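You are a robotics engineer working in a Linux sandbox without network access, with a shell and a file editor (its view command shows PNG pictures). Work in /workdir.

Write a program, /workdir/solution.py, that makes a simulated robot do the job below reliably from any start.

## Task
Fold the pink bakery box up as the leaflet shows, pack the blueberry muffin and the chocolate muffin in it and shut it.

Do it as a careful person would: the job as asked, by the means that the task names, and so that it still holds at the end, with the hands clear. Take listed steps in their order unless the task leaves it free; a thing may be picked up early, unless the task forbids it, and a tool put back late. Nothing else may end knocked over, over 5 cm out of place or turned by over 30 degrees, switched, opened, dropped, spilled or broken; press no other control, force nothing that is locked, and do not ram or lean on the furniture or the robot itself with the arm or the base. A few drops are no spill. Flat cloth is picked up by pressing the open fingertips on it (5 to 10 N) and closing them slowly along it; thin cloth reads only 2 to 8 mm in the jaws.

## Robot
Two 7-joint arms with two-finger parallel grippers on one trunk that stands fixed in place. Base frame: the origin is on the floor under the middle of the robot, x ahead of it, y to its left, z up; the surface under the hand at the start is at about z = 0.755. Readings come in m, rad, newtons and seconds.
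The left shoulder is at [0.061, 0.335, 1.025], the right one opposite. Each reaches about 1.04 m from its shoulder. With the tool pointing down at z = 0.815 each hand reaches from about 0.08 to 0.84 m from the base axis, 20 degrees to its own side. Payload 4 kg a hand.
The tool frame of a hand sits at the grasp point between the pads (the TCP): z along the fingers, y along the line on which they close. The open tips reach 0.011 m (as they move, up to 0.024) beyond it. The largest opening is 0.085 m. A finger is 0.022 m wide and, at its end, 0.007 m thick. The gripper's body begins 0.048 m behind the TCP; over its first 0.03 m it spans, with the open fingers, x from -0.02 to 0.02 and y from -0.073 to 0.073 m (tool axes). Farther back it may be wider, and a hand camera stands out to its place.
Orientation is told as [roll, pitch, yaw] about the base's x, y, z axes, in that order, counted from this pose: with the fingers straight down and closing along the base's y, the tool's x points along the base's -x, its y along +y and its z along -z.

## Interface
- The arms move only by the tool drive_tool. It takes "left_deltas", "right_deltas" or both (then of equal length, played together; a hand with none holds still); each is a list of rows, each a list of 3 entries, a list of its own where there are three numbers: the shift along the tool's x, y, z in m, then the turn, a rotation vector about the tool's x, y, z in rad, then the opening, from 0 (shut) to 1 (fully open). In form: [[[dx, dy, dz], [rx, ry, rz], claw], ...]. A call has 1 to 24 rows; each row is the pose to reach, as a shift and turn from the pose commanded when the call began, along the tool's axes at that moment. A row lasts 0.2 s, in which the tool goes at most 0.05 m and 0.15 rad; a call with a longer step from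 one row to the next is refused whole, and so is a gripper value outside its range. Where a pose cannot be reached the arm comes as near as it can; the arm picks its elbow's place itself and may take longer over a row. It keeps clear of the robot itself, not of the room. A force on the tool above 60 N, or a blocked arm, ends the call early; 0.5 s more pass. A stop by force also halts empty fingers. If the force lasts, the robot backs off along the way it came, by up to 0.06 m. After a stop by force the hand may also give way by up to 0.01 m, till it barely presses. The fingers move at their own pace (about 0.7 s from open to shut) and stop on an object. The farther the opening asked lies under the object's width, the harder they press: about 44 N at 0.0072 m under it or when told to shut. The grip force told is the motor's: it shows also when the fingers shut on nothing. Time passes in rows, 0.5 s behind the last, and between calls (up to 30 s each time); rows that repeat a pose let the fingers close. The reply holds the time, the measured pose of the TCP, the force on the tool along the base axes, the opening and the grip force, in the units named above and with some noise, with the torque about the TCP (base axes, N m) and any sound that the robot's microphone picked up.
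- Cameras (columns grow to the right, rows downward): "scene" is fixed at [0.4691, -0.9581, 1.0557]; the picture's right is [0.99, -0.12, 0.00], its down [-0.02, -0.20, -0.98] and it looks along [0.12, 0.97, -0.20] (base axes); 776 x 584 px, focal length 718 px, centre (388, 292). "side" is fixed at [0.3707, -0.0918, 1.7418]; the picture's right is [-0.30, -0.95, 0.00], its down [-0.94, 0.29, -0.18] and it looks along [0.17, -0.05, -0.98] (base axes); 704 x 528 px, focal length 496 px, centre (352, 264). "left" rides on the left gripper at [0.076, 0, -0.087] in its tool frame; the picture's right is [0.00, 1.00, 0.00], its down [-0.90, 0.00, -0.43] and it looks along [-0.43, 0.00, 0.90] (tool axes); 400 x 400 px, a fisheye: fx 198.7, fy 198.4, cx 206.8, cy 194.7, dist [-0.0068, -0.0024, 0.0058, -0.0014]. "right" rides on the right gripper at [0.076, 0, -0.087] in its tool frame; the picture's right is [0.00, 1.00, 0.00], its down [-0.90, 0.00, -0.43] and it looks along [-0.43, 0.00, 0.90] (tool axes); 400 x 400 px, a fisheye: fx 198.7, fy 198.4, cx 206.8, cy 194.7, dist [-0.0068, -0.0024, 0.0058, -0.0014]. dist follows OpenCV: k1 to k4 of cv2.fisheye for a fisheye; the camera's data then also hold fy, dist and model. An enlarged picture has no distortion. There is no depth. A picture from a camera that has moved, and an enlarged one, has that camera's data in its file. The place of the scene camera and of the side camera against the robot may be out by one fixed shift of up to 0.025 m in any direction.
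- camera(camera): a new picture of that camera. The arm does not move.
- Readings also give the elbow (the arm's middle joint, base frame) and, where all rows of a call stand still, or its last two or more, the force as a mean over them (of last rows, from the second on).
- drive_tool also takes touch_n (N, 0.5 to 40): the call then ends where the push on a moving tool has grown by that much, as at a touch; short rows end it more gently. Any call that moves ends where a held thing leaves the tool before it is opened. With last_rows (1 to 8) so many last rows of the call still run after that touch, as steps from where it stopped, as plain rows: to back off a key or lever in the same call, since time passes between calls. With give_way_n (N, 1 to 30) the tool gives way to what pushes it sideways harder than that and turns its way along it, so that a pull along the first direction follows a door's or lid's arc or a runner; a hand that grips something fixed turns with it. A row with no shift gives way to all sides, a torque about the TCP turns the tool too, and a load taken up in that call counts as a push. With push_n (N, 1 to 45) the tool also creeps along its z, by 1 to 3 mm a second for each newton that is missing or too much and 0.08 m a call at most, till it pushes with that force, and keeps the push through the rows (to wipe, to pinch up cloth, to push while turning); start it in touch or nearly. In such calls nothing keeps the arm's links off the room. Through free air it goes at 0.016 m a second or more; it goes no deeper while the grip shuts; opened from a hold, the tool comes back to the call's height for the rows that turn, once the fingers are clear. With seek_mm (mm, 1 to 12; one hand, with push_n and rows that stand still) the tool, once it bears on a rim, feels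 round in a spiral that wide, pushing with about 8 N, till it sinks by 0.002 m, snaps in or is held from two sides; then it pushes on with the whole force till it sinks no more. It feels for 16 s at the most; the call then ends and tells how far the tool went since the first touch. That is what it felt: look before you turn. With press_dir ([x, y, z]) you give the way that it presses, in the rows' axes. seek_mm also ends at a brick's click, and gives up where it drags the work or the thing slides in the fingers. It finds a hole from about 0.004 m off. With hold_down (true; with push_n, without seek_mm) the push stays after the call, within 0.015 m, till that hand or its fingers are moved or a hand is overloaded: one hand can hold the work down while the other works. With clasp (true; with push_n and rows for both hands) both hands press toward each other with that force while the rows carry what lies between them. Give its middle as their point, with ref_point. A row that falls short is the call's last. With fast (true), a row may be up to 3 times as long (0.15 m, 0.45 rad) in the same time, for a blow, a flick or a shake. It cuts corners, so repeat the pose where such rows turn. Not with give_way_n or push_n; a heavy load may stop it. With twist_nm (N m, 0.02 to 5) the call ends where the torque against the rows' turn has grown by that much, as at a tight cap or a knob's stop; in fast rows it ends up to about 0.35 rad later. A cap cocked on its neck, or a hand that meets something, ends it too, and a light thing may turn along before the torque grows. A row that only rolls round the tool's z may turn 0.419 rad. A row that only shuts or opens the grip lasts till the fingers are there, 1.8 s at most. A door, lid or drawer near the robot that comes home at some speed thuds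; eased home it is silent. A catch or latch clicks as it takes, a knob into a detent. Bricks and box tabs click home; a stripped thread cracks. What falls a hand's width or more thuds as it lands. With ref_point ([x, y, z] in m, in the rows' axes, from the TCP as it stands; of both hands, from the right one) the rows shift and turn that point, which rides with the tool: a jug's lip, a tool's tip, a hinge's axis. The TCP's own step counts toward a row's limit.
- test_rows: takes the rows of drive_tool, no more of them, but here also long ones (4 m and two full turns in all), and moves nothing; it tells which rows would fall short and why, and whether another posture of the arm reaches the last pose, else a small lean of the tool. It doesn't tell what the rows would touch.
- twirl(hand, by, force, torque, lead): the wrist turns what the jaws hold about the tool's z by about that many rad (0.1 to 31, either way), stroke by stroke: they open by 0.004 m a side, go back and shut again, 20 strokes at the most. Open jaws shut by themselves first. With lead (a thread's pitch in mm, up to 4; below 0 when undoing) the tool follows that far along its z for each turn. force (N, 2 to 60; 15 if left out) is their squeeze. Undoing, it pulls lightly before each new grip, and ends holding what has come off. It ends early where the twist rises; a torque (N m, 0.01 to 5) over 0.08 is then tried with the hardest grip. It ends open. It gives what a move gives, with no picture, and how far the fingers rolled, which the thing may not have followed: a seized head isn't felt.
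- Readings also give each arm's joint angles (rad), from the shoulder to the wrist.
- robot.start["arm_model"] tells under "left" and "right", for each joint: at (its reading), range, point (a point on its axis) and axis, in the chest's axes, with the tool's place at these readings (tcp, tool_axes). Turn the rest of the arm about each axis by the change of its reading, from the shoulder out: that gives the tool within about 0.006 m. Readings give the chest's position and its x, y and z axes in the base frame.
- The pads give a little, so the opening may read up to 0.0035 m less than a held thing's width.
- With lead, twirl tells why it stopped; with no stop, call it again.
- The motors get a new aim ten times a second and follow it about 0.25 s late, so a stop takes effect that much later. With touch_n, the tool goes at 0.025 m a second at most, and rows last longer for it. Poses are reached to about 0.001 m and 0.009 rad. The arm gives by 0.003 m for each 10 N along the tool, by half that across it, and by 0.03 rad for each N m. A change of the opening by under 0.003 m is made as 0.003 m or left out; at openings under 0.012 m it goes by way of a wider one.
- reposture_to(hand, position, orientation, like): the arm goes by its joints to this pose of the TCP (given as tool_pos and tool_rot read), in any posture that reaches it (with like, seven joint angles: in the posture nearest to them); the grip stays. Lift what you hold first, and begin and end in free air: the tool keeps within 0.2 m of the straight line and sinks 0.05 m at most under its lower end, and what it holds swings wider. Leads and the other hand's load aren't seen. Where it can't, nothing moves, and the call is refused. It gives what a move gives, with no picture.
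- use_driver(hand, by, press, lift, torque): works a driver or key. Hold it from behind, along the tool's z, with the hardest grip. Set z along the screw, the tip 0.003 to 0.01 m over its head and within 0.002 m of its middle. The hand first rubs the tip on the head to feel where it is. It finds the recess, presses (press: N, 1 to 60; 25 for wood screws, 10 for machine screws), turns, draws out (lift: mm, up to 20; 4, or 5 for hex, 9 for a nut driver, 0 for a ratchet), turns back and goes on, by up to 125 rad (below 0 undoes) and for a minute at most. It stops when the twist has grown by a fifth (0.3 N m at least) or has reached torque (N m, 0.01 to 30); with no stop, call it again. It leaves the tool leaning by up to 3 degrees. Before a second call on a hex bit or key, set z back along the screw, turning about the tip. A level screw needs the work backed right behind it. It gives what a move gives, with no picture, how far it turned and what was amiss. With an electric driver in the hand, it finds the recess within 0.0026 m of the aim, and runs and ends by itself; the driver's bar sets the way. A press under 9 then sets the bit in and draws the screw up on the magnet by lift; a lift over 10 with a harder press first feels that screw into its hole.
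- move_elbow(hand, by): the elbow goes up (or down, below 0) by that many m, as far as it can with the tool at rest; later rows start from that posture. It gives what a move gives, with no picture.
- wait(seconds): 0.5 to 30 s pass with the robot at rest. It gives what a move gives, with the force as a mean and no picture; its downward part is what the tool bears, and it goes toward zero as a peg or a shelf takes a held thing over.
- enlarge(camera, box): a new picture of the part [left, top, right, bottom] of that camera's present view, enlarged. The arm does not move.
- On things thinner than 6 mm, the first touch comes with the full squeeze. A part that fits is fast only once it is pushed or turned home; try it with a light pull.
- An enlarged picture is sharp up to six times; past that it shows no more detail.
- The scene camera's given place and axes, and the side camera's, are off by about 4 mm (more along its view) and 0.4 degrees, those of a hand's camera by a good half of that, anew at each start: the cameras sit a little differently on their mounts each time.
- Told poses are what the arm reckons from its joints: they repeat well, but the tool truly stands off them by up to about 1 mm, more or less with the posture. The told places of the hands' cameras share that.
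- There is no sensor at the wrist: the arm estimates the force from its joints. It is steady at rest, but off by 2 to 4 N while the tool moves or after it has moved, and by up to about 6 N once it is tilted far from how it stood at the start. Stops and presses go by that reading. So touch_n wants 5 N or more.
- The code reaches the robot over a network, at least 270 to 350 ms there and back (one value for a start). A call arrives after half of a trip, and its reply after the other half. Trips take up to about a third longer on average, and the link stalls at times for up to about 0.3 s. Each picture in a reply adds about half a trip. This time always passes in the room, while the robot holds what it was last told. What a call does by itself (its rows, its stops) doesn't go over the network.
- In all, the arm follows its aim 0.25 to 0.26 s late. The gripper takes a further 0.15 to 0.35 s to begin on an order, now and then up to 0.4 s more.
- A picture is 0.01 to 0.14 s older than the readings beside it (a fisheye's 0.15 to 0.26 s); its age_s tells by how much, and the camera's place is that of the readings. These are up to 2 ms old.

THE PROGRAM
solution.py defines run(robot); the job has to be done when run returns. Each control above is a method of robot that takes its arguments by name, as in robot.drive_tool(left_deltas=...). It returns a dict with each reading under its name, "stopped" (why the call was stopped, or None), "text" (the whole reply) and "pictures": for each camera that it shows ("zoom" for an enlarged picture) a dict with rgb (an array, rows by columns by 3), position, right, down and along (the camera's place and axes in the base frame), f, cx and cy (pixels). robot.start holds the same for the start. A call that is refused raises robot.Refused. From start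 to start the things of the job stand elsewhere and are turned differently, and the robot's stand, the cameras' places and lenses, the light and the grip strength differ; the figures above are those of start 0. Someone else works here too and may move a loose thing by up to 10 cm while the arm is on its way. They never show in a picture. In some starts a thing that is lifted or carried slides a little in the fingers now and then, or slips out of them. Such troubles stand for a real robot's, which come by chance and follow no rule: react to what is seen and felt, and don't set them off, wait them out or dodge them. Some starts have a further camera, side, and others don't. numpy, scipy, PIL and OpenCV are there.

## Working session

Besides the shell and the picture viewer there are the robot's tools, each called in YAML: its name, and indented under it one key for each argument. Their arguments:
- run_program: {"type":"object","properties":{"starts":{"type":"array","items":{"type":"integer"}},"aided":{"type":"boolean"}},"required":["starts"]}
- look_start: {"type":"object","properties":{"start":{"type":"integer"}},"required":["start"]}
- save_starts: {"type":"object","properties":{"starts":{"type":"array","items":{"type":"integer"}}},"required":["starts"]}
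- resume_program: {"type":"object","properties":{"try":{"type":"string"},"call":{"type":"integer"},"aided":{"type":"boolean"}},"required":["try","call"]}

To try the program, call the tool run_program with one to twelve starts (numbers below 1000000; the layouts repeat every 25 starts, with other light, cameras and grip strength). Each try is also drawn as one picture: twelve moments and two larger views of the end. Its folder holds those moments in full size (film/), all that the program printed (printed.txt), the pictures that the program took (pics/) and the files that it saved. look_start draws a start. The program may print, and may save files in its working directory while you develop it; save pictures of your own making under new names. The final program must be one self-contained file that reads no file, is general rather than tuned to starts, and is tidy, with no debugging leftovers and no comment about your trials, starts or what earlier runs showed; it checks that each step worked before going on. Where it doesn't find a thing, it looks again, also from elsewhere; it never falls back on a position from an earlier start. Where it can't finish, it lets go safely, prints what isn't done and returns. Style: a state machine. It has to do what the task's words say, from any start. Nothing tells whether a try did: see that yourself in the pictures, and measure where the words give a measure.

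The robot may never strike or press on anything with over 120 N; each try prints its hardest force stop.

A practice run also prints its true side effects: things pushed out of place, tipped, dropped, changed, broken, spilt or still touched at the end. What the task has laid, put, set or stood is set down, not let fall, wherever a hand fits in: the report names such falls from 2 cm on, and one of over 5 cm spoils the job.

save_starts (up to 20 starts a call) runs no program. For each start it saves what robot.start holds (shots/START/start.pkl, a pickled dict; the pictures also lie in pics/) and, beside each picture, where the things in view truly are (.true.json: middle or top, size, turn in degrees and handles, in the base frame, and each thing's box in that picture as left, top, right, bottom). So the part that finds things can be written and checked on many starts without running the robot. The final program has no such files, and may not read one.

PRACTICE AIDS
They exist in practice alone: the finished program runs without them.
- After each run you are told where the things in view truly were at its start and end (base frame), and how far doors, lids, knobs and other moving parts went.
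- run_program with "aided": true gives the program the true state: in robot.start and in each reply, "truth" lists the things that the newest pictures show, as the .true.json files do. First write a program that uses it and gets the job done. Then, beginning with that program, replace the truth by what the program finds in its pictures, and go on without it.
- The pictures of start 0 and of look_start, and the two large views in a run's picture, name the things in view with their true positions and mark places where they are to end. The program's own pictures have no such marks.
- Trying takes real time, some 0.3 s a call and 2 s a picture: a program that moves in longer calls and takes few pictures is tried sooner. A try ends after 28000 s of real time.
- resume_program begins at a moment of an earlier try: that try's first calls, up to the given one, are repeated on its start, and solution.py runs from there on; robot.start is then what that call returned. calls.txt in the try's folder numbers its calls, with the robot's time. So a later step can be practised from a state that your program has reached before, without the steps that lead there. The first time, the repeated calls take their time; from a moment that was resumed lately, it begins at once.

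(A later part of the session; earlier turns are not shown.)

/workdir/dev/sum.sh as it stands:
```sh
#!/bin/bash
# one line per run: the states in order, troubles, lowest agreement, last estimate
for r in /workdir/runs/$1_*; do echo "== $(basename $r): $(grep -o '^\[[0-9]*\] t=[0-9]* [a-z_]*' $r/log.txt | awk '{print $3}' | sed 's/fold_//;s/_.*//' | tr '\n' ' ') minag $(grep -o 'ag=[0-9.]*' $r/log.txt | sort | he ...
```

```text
truly, parts that move: pink bakery box right outer wall turns from 90 (shut) to 0 (open) degrees: -0 at the start, -0 to 90.4 on the way, 89.6 at the end; pink bakery box right wall top turns from 90 (shut) to 0 (open) degrees: 0 at the start, 0 to 88 on the way, 88 at the end; pink bakery box right front ear turns from 90 (shut) to 0 (open) degrees: -0 at the start, -34.3 to 150.6 on the way, 89.3 at the end; pink bakery box right inner wall turns from 90 (shut) to 0 (open) degrees: 0 at the start, 0 to 105.6 on the way, 91.3 at the end; pink bakery box right back ear turns from 90 (shut) to 0 (open) degrees: 0 at the start, -16.7 to 150 on the way, 89.4 at the end; pink bakery box front wall turns from 90 (shut) to 0 (open) degrees: -0 at the start, -0 to 151.8 on the way, 89.2 at the end; pink bakery box back wall turns from 90 (shut) to 0 (open) degrees: 0 at the start, 0 to 145.5 on the way, 91.2 at the end; pink bakery box right lid wing turns from 90 (shut) to 0 (open) degrees: 0 at the start, -0.3 to 164.4 on the way, 97 at the end
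done

start 67: the program ran to its end; ended at 549 s after 202 calls; force stops 0; side effects: none; picture: runs/065_start67/film.png
truly, at the start (base frame, m): pink bakery box middle [0.471, -0.234, 0.756], turned -110.0 degrees; blueberry muffin middle [0.577, 0.081, 0.787], turned -175.0 degrees; pink bakery box inside top [0.475, -0.236, 0.757], turned -110.0 degrees; chocolate muffin middle [0.568, 0.181, 0.787], turned -135.0 degrees; pink bakery box right back ear middle [0.508, -0.346, 0.756], turned to 0.0 degrees (shut 90.0, open 0.0); pink bakery box right lid wing middle [0.579, -0.369, 0.756], turned to 0.0 degrees (shut 90.0, open 0.0); muffin board middle [0.572, 0.131, 0.761], turned 5.0 degrees; pink bakery box back wall middle [0.541, -0.26, 0.756], turned to -0.0 degrees (shut 90.0, open 0.0); pink bakery box lid middle [0.61, -0.285, 0.756], turned to -0.0 degrees (shut 90.0, open 0.0); pink bakery box right outer wall middle [0.435, -0.335, 0.756], turned to -0.0 degrees (shut 90.0, open 0.0); pink bakery box right wall top middle [0.423, -0.366, 0.756], turned to -0.0 degrees (shut 90.0, open 0.0); pink bakery box right inner wall middle [0.412, -0.397, 0.756], turned to -0.0 degrees (shut 90.0, open 0.0); pink bakery box tuck flap middle [0.676, -0.308, 0.756], turned to -0.0 degrees (shut 90.0, open 0.0); pink bakery box left back ear middle [0.571, -0.172, 0.756], turned to 0.0 degrees (shut 90.0, open 0.0); pink bakery box right front ear middle [0.371, -0.296, 0.756], turned to -0.0 degrees (shut 90.0, open 0.0); pink bakery box left lid wing middle [0.641, -0.2, 0.756], turned to 0.0 degrees (shut 90.0, open 0.0)
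truly, at the end (base frame, m): pink bakery box middle [0.413, -0.247, 0.756], turned -87.0 degrees; blueberry muffin middle [0.429, -0.275, 0.777], turned 125.0 degrees; pink bakery box inside top [0.417, -0.247, 0.757], turned -87.0 degrees; chocolate muffin middle [0.426, -0.217, 0.777], turned 155.0 degrees; pink bakery box left wall top middle [0.409, -0.174, 0.818], turned to 87.7 degrees (shut 90.0, open 0.0); pink bakery box right wall top middle [0.417, -0.321, 0.818], turned to 88.3 degrees (shut 90.0, open 0.0); pink bakery box left outer wall middle [0.409, -0.171, 0.787], turned to 89.6 degrees (shut 90.0, open 0.0); pink bakery box right outer wall middle [0.417, -0.323, 0.787], turned to 89.6 degrees (shut 90.0, open 0.0); pink bakery box right front ear middle [0.392, -0.322, 0.785], turned to 89.3 degrees (shut 90.0, open 0.0); pink bakery box left front ear middle [0.384, -0.175, 0.785], turned to 89.3 degrees (shut 90.0, open 0.0); pink bakery box left lid wing middle [0.41, -0.182, 0.794], turned to 95.3 degrees (shut 90.0, open 0.0); pink bakery box left inner wall middle [0.409, -0.177, 0.788], turned to 91.7 degrees (shut 90.0, open 0.0); pink bakery box right inner wall middle [0.417, -0.318, 0.788], turned to 91.1 degrees (shut 90.0, open 0.0); pink bakery box right lid wing middle [0.417, -0.311, 0.794], turned to 99.4 degrees (shut 90.0, open 0.0); pink bakery box left back ear middle [0.433, -0.172, 0.785], turned to 89.4 degrees (shut 90.0, open 0.0); pink bakery box right back ear middle [0.441, -0.319, 0.785], turned to 89.4 degrees (shut 90.0, open 0.0)
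truly, parts that move: pink bakery box right back ear turns from 90 (shut) to 0 (open) degrees: 0 at the start, -18.2 to 153.9 on the way, 89.4 at the end; pink bakery box right lid wing turns from 90 (shut) to 0 (open) degrees: 0 at the start, -0.5 to 168.8 on the way, 99.4 at the end; pink bakery box back wall turns from 90 (shut) to 0 (open) degrees: -0 at the start, -0 to 146 on the way, 91.2 at the end; pink bakery box lid turns from 90 (shut) to 0 (open) degrees: -0 at the start, -0 to 91.5 on the way, 91.5 at the end; pink bakery box right outer wall turns from 90 (shut) to 0 (open) degrees: -0 at the start, -0 to 90.4 on the way, 89.6 at the end; pink bakery box right wall top turns from 90 (shut) to 0 (open) degrees: -0 at the start, -0 to 88.3 on the way, 88.3 at the end; pink bakery box right inner wall turns from 90 (shut) to 0 (open) degrees: -0 at the start, -0 to 106.2 on the way, 91.1 at the end; pink bakery box tuck flap turns from 90 (shut) to 0 (open) degrees: -0 at the start, -0 to 113.7 on the way, 88.1 at the end
done

start 69: the program ran to its end; ended at 528 s after 195 calls; force stops 0; side effects: none; picture: runs/065_start69/film.png
truly, at the start (base frame, m): pink bakery box middle [0.474, -0.151, 0.756], turned -80.0 degrees; blueberry muffin middle [0.53, 0.133, 0.787], turned 84.0 degrees; pink bakery box inside top [0.478, -0.15, 0.757], turned -80.0 degrees; chocolate muffin middle [0.629, 0.122, 0.787], turned 124.0 degrees; pink bakery box right outer wall middle [0.493, -0.256, 0.756], turned to -0.0 degrees (shut 90.0, open 0.0); pink bakery box right wall top middle [0.499, -0.289, 0.756], turned to -0.0 degrees (shut 90.0, open 0.0); pink bakery box right front ear middle [0.419, -0.254, 0.756], turned to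 -0.0 degrees (shut 90.0, open 0.0); pink bakery box right back ear middle [0.562, -0.229, 0.756], turned to 0.0 degrees (shut 90.0, open 0.0); pink bakery box right inner wall middle [0.505, -0.321, 0.756], turned to -0.0 degrees (shut 90.0, open 0.0); pink bakery box front wall middle [0.401, -0.164, 0.756], turned to -0.0 degrees (shut 90.0, open 0.0); pink bakery box back wall middle [0.548, -0.138, 0.756], turned to -0.0 degrees (shut 90.0, open 0.0); pink bakery box right lid wing middle [0.636, -0.214, 0.756], turned to 0.0 degrees (shut 90.0, open 0.0); pink bakery box lid middle [0.62, -0.125, 0.756], turned to -0.0 degrees (shut 90.0, open 0.0); pink bakery box left inner wall middle [0.444, 0.02, 0.756], turned to -0.0 degrees (shut 90.0, open 0.0); muffin board middle [0.579, 0.128, 0.761], turned -96.0 degrees; pink bakery box left front ear middle [0.387, -0.073, 0.756], turned to -0.0 degrees (shut 90.0, open 0.0)
truly, at the end (base frame, m): pink bakery box middle [0.465, -0.204, 0.756], turned -89.0 degrees; blueberry muffin middle [0.481, -0.234, 0.777], turned 16.0 degrees; pink bakery box inside top [0.469, -0.204, 0.757], turned -89.0 degrees; chocolate muffin middle [0.48, -0.176, 0.777], turned 54.0 degrees; pink bakery box left wall top middle [0.465, -0.131, 0.818], turned to 88.1 degrees (shut 90.0, open 0.0); pink bakery box right wall top middle [0.466, -0.278, 0.818], turned to 88.3 degrees (shut 90.0, open 0.0); pink bakery box left outer wall middle [0.465, -0.128, 0.787], turned to 89.6 degrees (shut 90.0, open 0.0); pink bakery box right outer wall middle [0.466, -0.28, 0.787], turned to 89.6 degrees (shut 90.0, open 0.0); pink bakery box right front ear middle [0.441, -0.278, 0.785], turned to 89.3 degrees (shut 90.0, open 0.0); pink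 bakery box left front ear middle [0.439, -0.131, 0.785], turned to 89.3 degrees (shut 90.0, open 0.0); pink bakery box left inner wall middle [0.465, -0.133, 0.788], turned to 91.3 degrees (shut 90.0, open 0.0); pink bakery box left lid wing middle [0.466, -0.139, 0.793], turned to 95.8 degrees (shut 90.0, open 0.0); pink bakery box right inner wall middle [0.466, -0.275, 0.788], turned to 91.0 degrees (shut 90.0, open 0.0); pink bakery box right lid wing middle [0.467, -0.269, 0.793], turned to 97.1 degrees (shut 90.0, open 0.0); pink bakery box left back ear middle [0.489, -0.13, 0.785], turned to 89.4 degrees (shut 90.0, open 0.0); pink bakery box right back ear middle [0.49, -0.278, 0.785], turned to 89.4 degrees (shut 90.0, open 0.0)
truly, parts that move: pink bakery box right outer wall turns from 90 (shut) to 0 (open) degrees: -0 at the start, -0 to 90.4 on the way, 89.6 at the end; pink bakery box right wall top turns from 90 (shut) to 0 (open) degrees: -0 at the start, -0 to 88.3 on the way, 88.3 at the end; pink bakery box right front ear turns from 90 (shut) to 0 (open) degrees: -0 at the start, -34.6 to 154.4 on the way, 89.3 at the end; pink bakery box right back ear turns from 90 (shut) to 0 (open) degrees: 0 at the start, -19.7 to 153.4 on the way, 89.4 at the end; pink bakery box right inner wall turns from 90 (shut) to 0 (open) degrees: -0 at the start, -0 to 107.1 on the way, 91 at the end; pink bakery box front wall turns from 90 (shut) to 0 (open) degrees: -0 at the start, -0 to 151.9 on the way, 89.2 at the end; pink bakery box back wall turns from 90 (shut) to 0 (open) degrees: -0 at the start, -0 to 146.5 on the way, 91.1 at the end; pink bakery box right lid wing turns from 90 (shut) to 0 (open) degrees: 0 at the start, -0.2 to 165.1 on the way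, 97.1 at the end
done

start 71: the program ran to its end; ended at 537 s after 195 calls; force stops 0; side effects: none; picture: runs/065_start71/film.png
truly, at the start (base frame, m): pink bakery box middle [0.486, -0.152, 0.756], turned -85.0 degrees; blueberry muffin middle [0.622, 0.17, 0.787], turned -48.0 degrees; pink bakery box inside top [0.49, -0.151, 0.757], turned -85.0 degrees; chocolate muffin middle [0.548, 0.103, 0.787], turned -8.0 degrees; muffin board middle [0.585, 0.137, 0.761], turned 132.0 degrees; pink bakery box front wall middle [0.412, -0.157, 0.756], turned to 0.0 degrees (shut 90.0, open 0.0); pink bakery box right front ear middle [0.421, -0.249, 0.756], turned to -0.0 degrees (shut 90.0, open 0.0); pink bakery box right outer wall middle [0.494, -0.258, 0.756], turned to -0.0 degrees (shut 90.0, open 0.0); pink bakery box left inner wall middle [0.472, 0.021, 0.756], turned to -0.0 degrees (shut 90.0, open 0.0); pink bakery box left front ear middle [0.406, -0.065, 0.756], turned to -0.0 degrees (shut 90.0, open 0.0); pink bakery box right wall top middle [0.497, -0.291, 0.756], turned to -0.0 degrees (shut 90.0, open 0.0); pink bakery box back wall middle [0.56, -0.146, 0.756], turned to -0.0 degrees (shut 90.0, open 0.0); pink bakery box left outer wall middle [0.477, -0.045, 0.756], turned to -0.0 degrees (shut 90.0, open 0.0); pink bakery box right back ear middle [0.565, -0.238, 0.756], turned to 0.0 degrees (shut 90.0, open 0.0); pink bakery box left wall top middle [0.474, -0.012, 0.756], turned to -0.0 degrees (shut 90.0, open 0.0); pink bakery box right inner wall middle [0.499, -0.324, 0.756], turned to -0.0 degrees (shut 90.0, open 0.0)
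truly, at the end (base frame, m): pink bakery box middle [0.46, -0.225, 0.756], turned -91.0 degrees; blueberry muffin middle [0.474, -0.197, 0.777], turned -122.0 degrees; chocolate muffin middle [0.474, -0.254, 0.777], turned -74.0 degrees; pink bakery box left wall top middle [0.461, -0.151, 0.818], turned to 87.2 degrees (shut 90.0, open 0.0); pink bakery box right wall top middle [0.459, -0.298, 0.818], turned to 88.4 degrees (shut 90.0, open 0.0); pink bakery box left outer wall middle [0.461, -0.149, 0.787], turned to 89.6 degrees (shut 90.0, open 0.0); pink bakery box right outer wall middle [0.459, -0.301, 0.787], turned to 89.6 degrees (shut 90.0, open 0.0); pink bakery box left front ear middle [0.435, -0.151, 0.785], turned to 89.3 degrees (shut 90.0, open 0.0); pink bakery box right front ear middle [0.434, -0.298, 0.785], turned to 89.3 degrees (shut 90.0, open 0.0); pink bakery box left inner wall middle [0.461, -0.154, 0.788], turned to 92.1 degrees (shut 90.0, open 0.0); pink bakery box left lid wing middle [0.462, -0.159, 0.793], turned to 96.0 degrees (shut 90.0, open 0.0); pink bakery box right inner wall middle [0.459, -0.295, 0.788], turned to 90.9 degrees (shut 90.0, open 0.0); pink bakery box right lid wing middle [0.46, -0.289, 0.794], turned to 98.6 degrees (shut 90.0, open 0.0); pink bakery box left back ear middle [0.485, -0.151, 0.785], turned to 89.4 degrees (shut 90.0, open 0.0); pink bakery box right back ear middle [0.483, -0.298, 0.785], turned to 89.4 degrees (shut 90.0, open 0.0); muffin board middle [0.585, 0.137, 0.761], turned 132.0 degrees
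truly, parts that move: pink bakery box front wall turns from 90 (shut) to 0 (open) degrees: 0 at the start, 0 to 150.3 on the way, 89.2 at the end; pink bakery box right front ear turns from 90 (shut) to 0 (open) degrees: -0 at the start, -27.7 to 155.1 on the way, 89.3 at the end; pink bakery box right outer wall turns from 90 (shut) to 0 (open) degrees: -0 at the start, -0 to 90.4 on the way, 89.6 at the end; pink bakery box left inner wall turns from 90 (shut) to 0 (open) degrees: -0 at the start, -0 to 107.7 on the way, 92.1 at the end; pink bakery box left front ear turns from 90 (shut) to 0 (open) degrees: -0 at the start, -27.7 to 153.8 on the way, 89.3 at the end; pink bakery box right wall top turns from 90 (shut) to 0 (open) degrees: -0 at the start, -0 to 88.4 on the way, 88.4 at the end; pink bakery box back wall turns from 90 (shut) to 0 (open) degrees: -0 at the start, -0 to 145.9 on the way, 90.7 at the end; pink bakery box left outer wall turns from 90 (shut) to 0 (open) degrees: -0 at the start, -0 to 90.4 on the way, 89.6 at the end
done

start 74: the program ran to its end; ended at 563 s after 200 calls; force stops 0; side effects: none; picture: runs/065_start74/film.png
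truly, at the start (base frame, m): pink bakery box middle [0.485, -0.241, 0.756], turned -60.0 degrees; blueberry muffin middle [0.483, 0.095, 0.787], turned 84.0 degrees; pink bakery box inside top [0.489, -0.239, 0.757], turned -60.0 degrees; chocolate muffin middle [0.582, 0.085, 0.787], turned 124.0 degrees; muffin board middle [0.533, 0.09, 0.761], turned -96.0 degrees; pink bakery box right inner wall middle [0.572, -0.391, 0.756], turned to -0.0 degrees (shut 90.0, open 0.0); pink bakery box right wall top middle [0.555, -0.363, 0.756], turned to -0.0 degrees (shut 90.0, open 0.0); pink bakery box right front ear middle [0.468, -0.358, 0.756], turned to -0.0 degrees (shut 90.0, open 0.0); pink bakery box right outer wall middle [0.539, -0.334, 0.756], turned to -0.0 degrees (shut 90.0, open 0.0); pink bakery box right back ear middle [0.594, -0.285, 0.756], turned to 0.0 degrees (shut 90.0, open 0.0); pink bakery box front wall middle [0.421, -0.278, 0.756], turned to 0.0 degrees (shut 90.0, open 0.0); pink bakery box left lid wing middle [0.568, -0.089, 0.756], turned to 0.0 degrees (shut 90.0, open 0.0); pink bakery box back wall middle [0.55, -0.204, 0.756], turned to -0.0 degrees (shut 90.0, open 0.0); pink bakery box right lid wing middle [0.658, -0.246, 0.756], turned to 0.0 degrees (shut 90.0, open 0.0); pink bakery box left back ear middle [0.502, -0.125, 0.756], turned to 0.0 degrees (shut 90.0, open 0.0); pink bakery box left inner wall middle [0.399, -0.092, 0.756], turned to -0.0 degrees (shut 90.0, open 0.0)
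truly, at the end (base frame, m): pink bakery box middle [0.411, -0.239, 0.756], turned -87.0 degrees; blueberry muffin middle [0.429, -0.268, 0.777], turned 26.0 degrees; pink bakery box inside top [0.415, -0.239, 0.757], turned -87.0 degrees; chocolate muffin middle [0.425, -0.208, 0.777], turned 61.0 degrees; pink bakery box left wall top middle [0.407, -0.165, 0.818], turned to 87.4 degrees (shut 90.0, open 0.0); pink bakery box right wall top middle [0.415, -0.313, 0.818], turned to 88.2 degrees (shut 90.0, open 0.0); pink bakery box left outer wall middle [0.407, -0.163, 0.787], turned to 89.6 degrees (shut 90.0, open 0.0); pink bakery box right front ear middle [0.39, -0.314, 0.785], turned to 89.3 degrees (shut 90.0, open 0.0); pink bakery box right outer wall middle [0.416, -0.315, 0.787], turned to 89.6 degrees (shut 90.0, open 0.0); pink bakery box left front ear middle [0.382, -0.167, 0.785], turned to 89.3 degrees (shut 90.0, open 0.0); pink bakery box left inner wall middle [0.408, -0.168, 0.788], turned to 91.9 degrees (shut 90.0, open 0.0); pink bakery box left lid wing middle [0.409, -0.174, 0.793], turned to 96.3 degrees (shut 90.0, open 0.0); pink bakery box right inner wall middle [0.415, -0.31, 0.788], turned to 91.1 degrees (shut 90.0, open 0.0); pink bakery box right lid wing middle [0.416, -0.302, 0.794], turned to 100.8 degrees (shut 90.0, open 0.0); pink bakery box left back ear middle [0.432, -0.164, 0.785], turned to 89.4 degrees (shut 90.0, open 0.0); pink bakery box right back ear middle [0.44, -0.311, 0.785], turned to 89.4 degrees (shut 90.0, open 0.0)
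truly, parts that move: pink bakery box right inner wall turns from 90 (shut) to 0 (open) degrees: -0 at the start, -0 to 106.6 on the way, 91.1 at the end; pink bakery box right wall top turns from 90 (shut) to 0 (open) degrees: -0 at the start, -0 to 88.2 on the way, 88.2 at the end; pink bakery box right front ear turns from 90 (shut) to 0 (open) degrees: -0 at the start, -35.2 to 154.1 on the way, 89.3 at the end; pink bakery box right outer wall turns from 90 (shut) to 0 (open) degrees: -0 at the start, -0 to 90.4 on the way, 89.6 at the end; pink bakery box right back ear turns from 90 (shut) to 0 (open) degrees: 0 at the start, -17.3 to 152.3 on the way, 89.4 at the end; pink bakery box front wall turns from 90 (shut) to 0 (open) degrees: 0 at the start, 0 to 152 on the way, 89.2 at the end; pink bakery box left lid wing turns from 90 (shut) to 0 (open) degrees: 0 at the start, 0 to 162.9 on the way, 96.3 at the end; pink bakery box back wall turns from 90 (shut) to 0 (open) degrees: -0 at the start, -0 to 145.7 on the way, 91.2 at the end
done
```

```bash
cd /workdir && ls && wc -l src/*.py && dev/sum.sh 065 | head -150
```

```text
__pycache__
ck_back.pkl
ck_drag.pkl
ck_ear.pkl
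ck_end.pkl
ck_front.pkl
ck_hold.pkl
ck_pinch.pkl
ck_prelift.pkl
ck_release.pkl
ck_roll.pkl
ck_scoop.pkl
dev
edge.py
geo.py
lg.sh
mk.sh
mont.py
pics
rect0.py
runs
shots
show_true.py
solution.py
src
src_bak_049
src_bak_057
src_bak_059
src_bak_063
start0
summ.py
t.py
top.py
top2.py
top3.py
  246 src/a_core.py
  400 src/b_eyes.py
  417 src/c_moves.py
  246 src/d_job.py
 1309 total
== 065_start53: survey place place lift back front ears ears lean side side pack seek pack seek far near shut  minag ag=0.90
[197] t=537 shut [ 465.3 -225.1  -87.6] [-1.3  3.2] ag=0.98 fro=90 bac=89 lid=85 tuc=86 (3s)
== 065_start55: survey place lift back front ears ears lean side side pack seek pack seek far near shut  minag ag=0.81
[192] t=513 shut [ 467.2 -190.8  -88.6] [-1.8  0. ] ag=0.94 fro=90 bac=87 lid=93 tuc=77 (3s)
== 065_start56: survey place lift back front ears ears lean side side pack seek pack seek far near shut  minag ag=0.97
[192] t=519 shut [ 465.4 -186.1  -90.4] [-2.7  3.3] ag=0.99 fro=90 bac=89 lid=86 tuc=85 (3s)
== 065_start58: survey place place lift back front ears ears lean side side pack seek pack seek far near shut  minag ag=0.96
[199] t=559 shut [ 412.1 -190.   -88.9] [0.  0.9] ag=0.99 fro=90 bac=90 lid=86 tuc=85 (3s)
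== 065_start61: survey place place lift back front ears ears lean side side pack seek pack seek far near shut  minag ag=0.89
[201] t=550 shut [ 412.2 -189.6  -90.3] [-1.5  1. ] ag=0.98 fro=90 bac=88 lid=87 tuc=85 (4s)
== 065_start62: survey place place lift back front ears ears lean side side pack seek pack seek far near shut  minag ag=0.83
[198] t=546 shut [ 412.3 -188.7  -89.1] [-2.4 -2.2] ag=0.95 fro=90 bac=87 lid=92 tuc=81 (3s)
== 065_start64: survey pull place place lift back front ears ears lean side side pack seek pack seek far near shut  minag ag=0.92
[204] t=587 shut [ 410.3 -194.   -89.5] [-1.4 -0.5] ag=0.92 fro=90 bac=87 lid=93 tuc=85 (3s)
== 065_start66: survey pull place place lift back front ears ears lean side side pack seek pack seek far near shut  minag ag=0.96
[204] t=572 shut [ 414.7 -189.9  -88.9] [-0.2  0.7] ag=0.99 fro=90 bac=89 lid=90 tuc=81 (4s)
== 065_start67: survey place place lift back front ears ears lean side side pack seek pack seek far near shut  minag ag=0.93
[201] t=543 shut [ 413.7 -247.7  -87.1] [-2. -0.] ag=0.98 fro=90 bac=89 lid=85 tuc=87 (3s)
== 065_start69: survey place lift back front ears ears lean side side pack seek pack seek far near shut  minag ag=0.94
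[194] t=521 shut [ 466.6 -204.4  -89.5] [-2.4  0.9] ag=0.99 fro=90 bac=89 lid=90 tuc=80 (4s)
== 065_start71: survey place lift back front ears ears lean side side pack seek pack seek far near shut  minag ag=0.84
[194] t=531 shut [ 458.8 -223.7  -90.4] [-1.2 -1. ] ag=0.98 fro=90 bac=88 lid=86 tuc=85 (3s)
== 065_start74: survey place place lift back front ears ears lean side side pack seek pack seek far near shut  minag ag=0.88
[199] t=558 shut [ 408.5 -238.7  -86.8] [-2.2 -2.8] ag=0.91 fro=90 bac=86 lid=94 tuc=81 (3s)
```

```bash
cd /workdir && cat src/a_core.py
```

```text
"""Folds the pink bakery box, packs the two muffins in it and shuts it.

Lengths are in mm and angles in degrees. The box's own axes are u (to its right), v (to its back) and
w (up), from the middle of its floor. A hand's poses are written for the right hand and mirrored for the
left one, so u always grows toward that hand's own side.
"""
import re
from collections import Counter, namedtuple

import cv2
import numpy as np
from scipy.spatial.transform import Rotation

TABLE = 755.0
LEFT, RIGHT = -1, 1
NAME = {LEFT: 'left', RIGHT: 'right'}
BOARD_TOP, CAP = 12, 26                     # heights of the board and of a muffin's widest part
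OPEN = 85.3
U, V, W = np.eye(3)
Pose = namedtuple('Pose', 'p R gap step', defaults=[45.0])


class Trouble(Exception):
    """A step did not go as planned."""


# ---------------------------------------------------------------- geometry

def sin(a):
    return np.sin(np.radians(a))


def cos(a):
    return np.cos(np.radians(a))


def rot(axis, degrees):
    return Rotation.from_rotvec(np.radians(degrees) * np.asarray(axis, float)).as_matrix()


def turn(A, B):
    return Rotation.from_matrix(A.T @ B).as_rotvec()


def backward(a):
    """The direction that rises from the table toward the back by this angle."""
    return np.array([0, cos(a), sin(a)])


def outward(a):
    """The direction that rises from the table toward the side by this angle."""
    return np.array([cos(a), 0, sin(a)])


def arc(u, v, radius, first, last, count):
    return [(u + radius * cos(a), v + radius * sin(a)) for a in np.linspace(first, last, count)]


HALF = 0.8                                  # half the card's thickness
DEPTH, WIDTH, WALL, LID = 43.5, 75.8, 61.9, 84.6
Panel = namedtuple('Panel', 'parent crease axis outline')


def blank():
    """The flat blank: each panel's parent, a point and the direction of its crease, and its outline."""
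    def whole(half):
        return half + [(-u, v) for u, v in half[::-1]]
    ear = [(73.5, 45.7), (108.5, 45.7), (112.7, 50), (112.7, 88), (88, 103.2), (73.5, 104.2)]
    wing = [(67.6, 107.5), (76, 108.7), (85, 111.7), (94, 116.7), (103, 123.7), (112, 132.7),
            (121.5, 143.5), (121.5, 166.5), (67.6, 185.5)]
    panels = {
        'floor': Panel(None, (0, DEPTH), -U, whole([(WIDTH, -DEPTH), (WIDTH, DEPTH)])),
        'front': Panel('floor', (0, -DEPTH), -U, whole(arc(0, -105, 10.5, 75, 0, 4) + [(73.5, -105), (73.5, -DEPTH)])),
        'back': Panel('floor', (0, DEPTH), U, whole([(73.5, DEPTH), (73.5, 105.4)])),
        'lid': Panel('back', (0, 105.4), U, whole([(67.6, 105.4), (67.6, 190)])),
        'tuck': Panel('lid', (0, 190), U, whole([(63.5, 190)] + arc(43.5, 226, 20, 0, 90, 5)))}
    for side, name in NAME.items():
        for part, parent, outline in (
                (' front ear', 'front', [(u, -v) for u, v in ear[::-1]]),
                (' back ear', 'back', ear),
                (' wing', 'lid', wing),
                (' outer', 'floor', [(WIDTH, -44.5), (137.7, -44.5), (137.7, 44.5), (WIDTH, 44.5)]),
                (' top', name + ' outer', [(137.7, -41.5), (142.6, -41.3), (142.6, 41.3), (137.7, 41.5)]),
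                (' inner', name + ' top', [(142.6, -41.3), (203.2, -38.4), (203.2, 38.4), (142.6, 41.3)])):
            panels[name + part] = Panel(parent, (side * outline[0][0], 0), -side * V,
                                        [(side * u, v) for u, v in outline[::side]])
    return panels


PANELS = blank()


class Box:
    """Where the box stands and how far each crease is folded; the floor's and the back's count from the table."""

    def __init__(self, x, y, yaw, folds=None):
        self.x, self.y, self.yaw = x, y, yaw
        self.c, self.R = np.array([x, y, TABLE]), rot(W, yaw)
        self.folds = {**dict.fromkeys(PANELS, 0.0), **(folds or {})}

    def folded(self, folds):
        return Box(self.x, self.y, self.yaw, {**self.folds, **folds})

    def rolled(self, hand):
        outer, top, inner = (self.folds[NAME[hand] + part] for part in (' outer', ' top', ' inner'))
        return outer > 80 and top + inner > 165

    def point(self, uvw):
        return self.c + np.asarray(uvw, float) @ self.R.T

    def local(self, xyz):
        return (xyz - self.c) @ self.R

    def pose(self, hand, tip, R, gap=0, step=45.0):
        """The hand's pose with its fingertips at tip; step is the most that it goes in one row."""
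        mirror = np.diag([hand, 1, 1])
        R = self.R @ mirror @ R @ np.diag([1, hand, 1])
        return Pose(self.point(mirror @ tip) - tip_length(gap) * R[:, 2], R, gap, step)

    def frames(self):
        """For each panel the turn and shift that take its points from the flat blank into the room."""
        frames = {None: (self.R, self.c + HALF * W)}
        for name, panel in PANELS.items():
            R, shift = frames[panel.parent]
            angle = self.folds[name] + (self.folds['floor'] if name == 'back' else 0)
            fold, crease = rot(panel.axis, angle), np.array([*panel.crease, 0])
            frames[name] = R @ fold, shift + R @ (crease - fold @ crease)
        return frames


def tip_length(gap):
    """How far the fingertips reach beyond the grasp point at this opening."""
    return np.sqrt(57.5 ** 2 - (gap / 2 - 5.7) ** 2) - 33.6


def attitude(out=0, front=0, camera=180):
    """A hand that leans out to its side and to the front; its camera is outside at 0 and in front at 270."""
    return rot(U, front) @ rot(V, out) @ rot(W, camera) @ np.diag([1.0, -1, -1])


FINGER = np.array([(side * x, y, z) for x, y, z in ((11, 0, 0), (11, 7, 0), (7.5, 13.5, -6)) for side in (-1, 1)])


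def clear_of(point, normal, R, sides=(-1, 1)):
    """Where the fingertip is when these fingers just bear on the panel through point."""
    corners = np.vstack([FINGER * (1, side, 1) for side in sides]) @ R.T
    return point + normal * (HALF - (corners @ normal).min())


# ---------------------------------------------------------------- the arms

def blend(A, B, share, hand):
    """An attitude between A and B, rolling the way round that the wrist allows."""
    def split(R):
        axis = np.cross(-W, R[:, 2])
        size = np.linalg.norm(axis)
        tilt = axis * np.degrees(np.arctan2(size, -R[2, 2])) / max(size, 1e-9)
        x = rot(-tilt, 1) @ R[:, 0]
        low = 180 - 35 * hand
        return np.r_[tilt, (np.degrees(np.arctan2(x[1], x[0])) + low) % 360 - low]
    mix = split(A) + share * (split(B) - split(A))
    return rot(mix[:3], 1) @ attitude(camera=mix[3])


class Arms:
    """Drives both hands through lists of poses and keeps the newest readings."""

    def __init__(self, robot):
        self.robot, self.reply, self.clicked = robot, robot.start, False
        self.aim = {hand: self.measured(hand) for hand in NAME}

    def read(self, hand, what):
        return np.array(self.reply[NAME[hand] + '_' + what])

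    def measured(self, hand):
        R = Rotation.from_euler('xyz', self.read(hand, 'tool_rot')).as_matrix() @ attitude()
        return Pose(1000 * self.read(hand, 'tool_pos'), R, min(OPEN, 1000 * float(self.read(hand, 'width'))))

    def call(self, name, **arguments):
        try:
            reply = getattr(self.robot, name)(**arguments)
        except self.robot.Refused as refusal:
            raise Trouble(str(refusal))
        self.reply = {**self.reply, **reply}
        self.clicked |= bool(re.search('heard:.*click', reply['text']))
        return reply

    def reposture(self, hand, pose, joints):
        angles = Rotation.from_matrix(pose.R @ attitude().T).as_euler('xyz')
        stopped = self.call('reposture_to', hand=NAME[hand], position=(pose.p / 1000).tolist(),
                            orientation=angles.tolist(), like=joints)['stopped']
        self.aim[hand] = self.measured(hand) if stopped else pose._replace(gap=self.aim[hand].gap)

    def rows(self, ways):
        """Cuts the ways into rows, so that both hands reach their n-th poses together."""
        rows = {hand: [] for hand in ways}
        here = {hand: self.aim[hand] for hand in ways}
        for i in range(max(map(len, ways.values()))):
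            goal = {hand: way[min(i, len(way) - 1)] for hand, way in ways.items()}
            count = 1
            for hand, b in goal.items():
                a = here[hand]
                turns = [blend(a.R, b.R, f, hand) for f in np.linspace(0, 1, 9)]
                angle = 8 * max(np.linalg.norm(turn(P, Q)) for P, Q in zip(turns, turns[1:]))
                count = max(count, np.linalg.norm(b.p - a.p) / b.step, angle / 0.14, abs(b.gap - a.gap) / 25)
            count = int(np.ceil(count))
            for hand, b in goal.items():
                a = here[hand]
                rows[hand] += [Pose(a.p + f * (b.p - a.p), blend(a.R, b.R, f, hand), a.gap + f * (b.gap - a.gap))
                               for f in np.arange(1, count + 1) / count]
            here = goal
        return rows

    def go(self, ways, check=None, **options):
        """Plays the ways; a hand that is stopped or falls short raises Trouble. A lost hold calls check and goes on."""
        rows = self.rows({hand: way if isinstance(way, list) else [way] for hand, way in ways.items()})
        while any(rows.values()):
            deltas = {}
            for hand, way in rows.items():
                a = self.aim[hand]
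                deltas[NAME[hand] + '_deltas'] = [
                    [(a.R.T @ (b.p - a.p) / 1000).tolist(), turn(a.R, b.R).tolist(), float(np.clip(b.gap / OPEN, 0, 1))]
                    for b in way[:24]]
            reply = self.call('drive_tool', **deltas, **options)
            row = re.search(r'stopped in row (\d+)', reply['text'])
            done = int(row.group(1)) if row else 24
            reached = {hand: way[:done][-1] for hand, way in rows.items()}
            for hand, pose in reached.items():
                here = self.measured(hand)
                short = NAME[hand] + ' hand out of reach' in reply['text'] and np.linalg.norm(here.p - pose.p) > 2
                self.aim[hand] = here._replace(gap=pose.gap) if reply['stopped'] or short else pose
            if reply['stopped'] and 'left the tool' not in reply['stopped']:
                raise Trouble(reply['stopped'])
            if reply['stopped']:
                if check:
                    check()
                rows = self.rows({hand: way[done - 1:] if done < len(way) else way[-1:] for hand, way in rows.items()})
            elif any(np.linalg.norm(self.aim[hand].p - pose.p) > 12 for hand, pose in reached.items()):
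                raise Trouble('a hand fell short')
            else:
                rows = {hand: way[24:] for hand, way in rows.items()}

    def grip(self, hand, gap):
        """Moves only the fingers, waits for them and tells the opening that they reach."""
        self.go({hand: [self.aim[hand]._replace(gap=gap)] * 4})
        return self.measured(hand).gap
```

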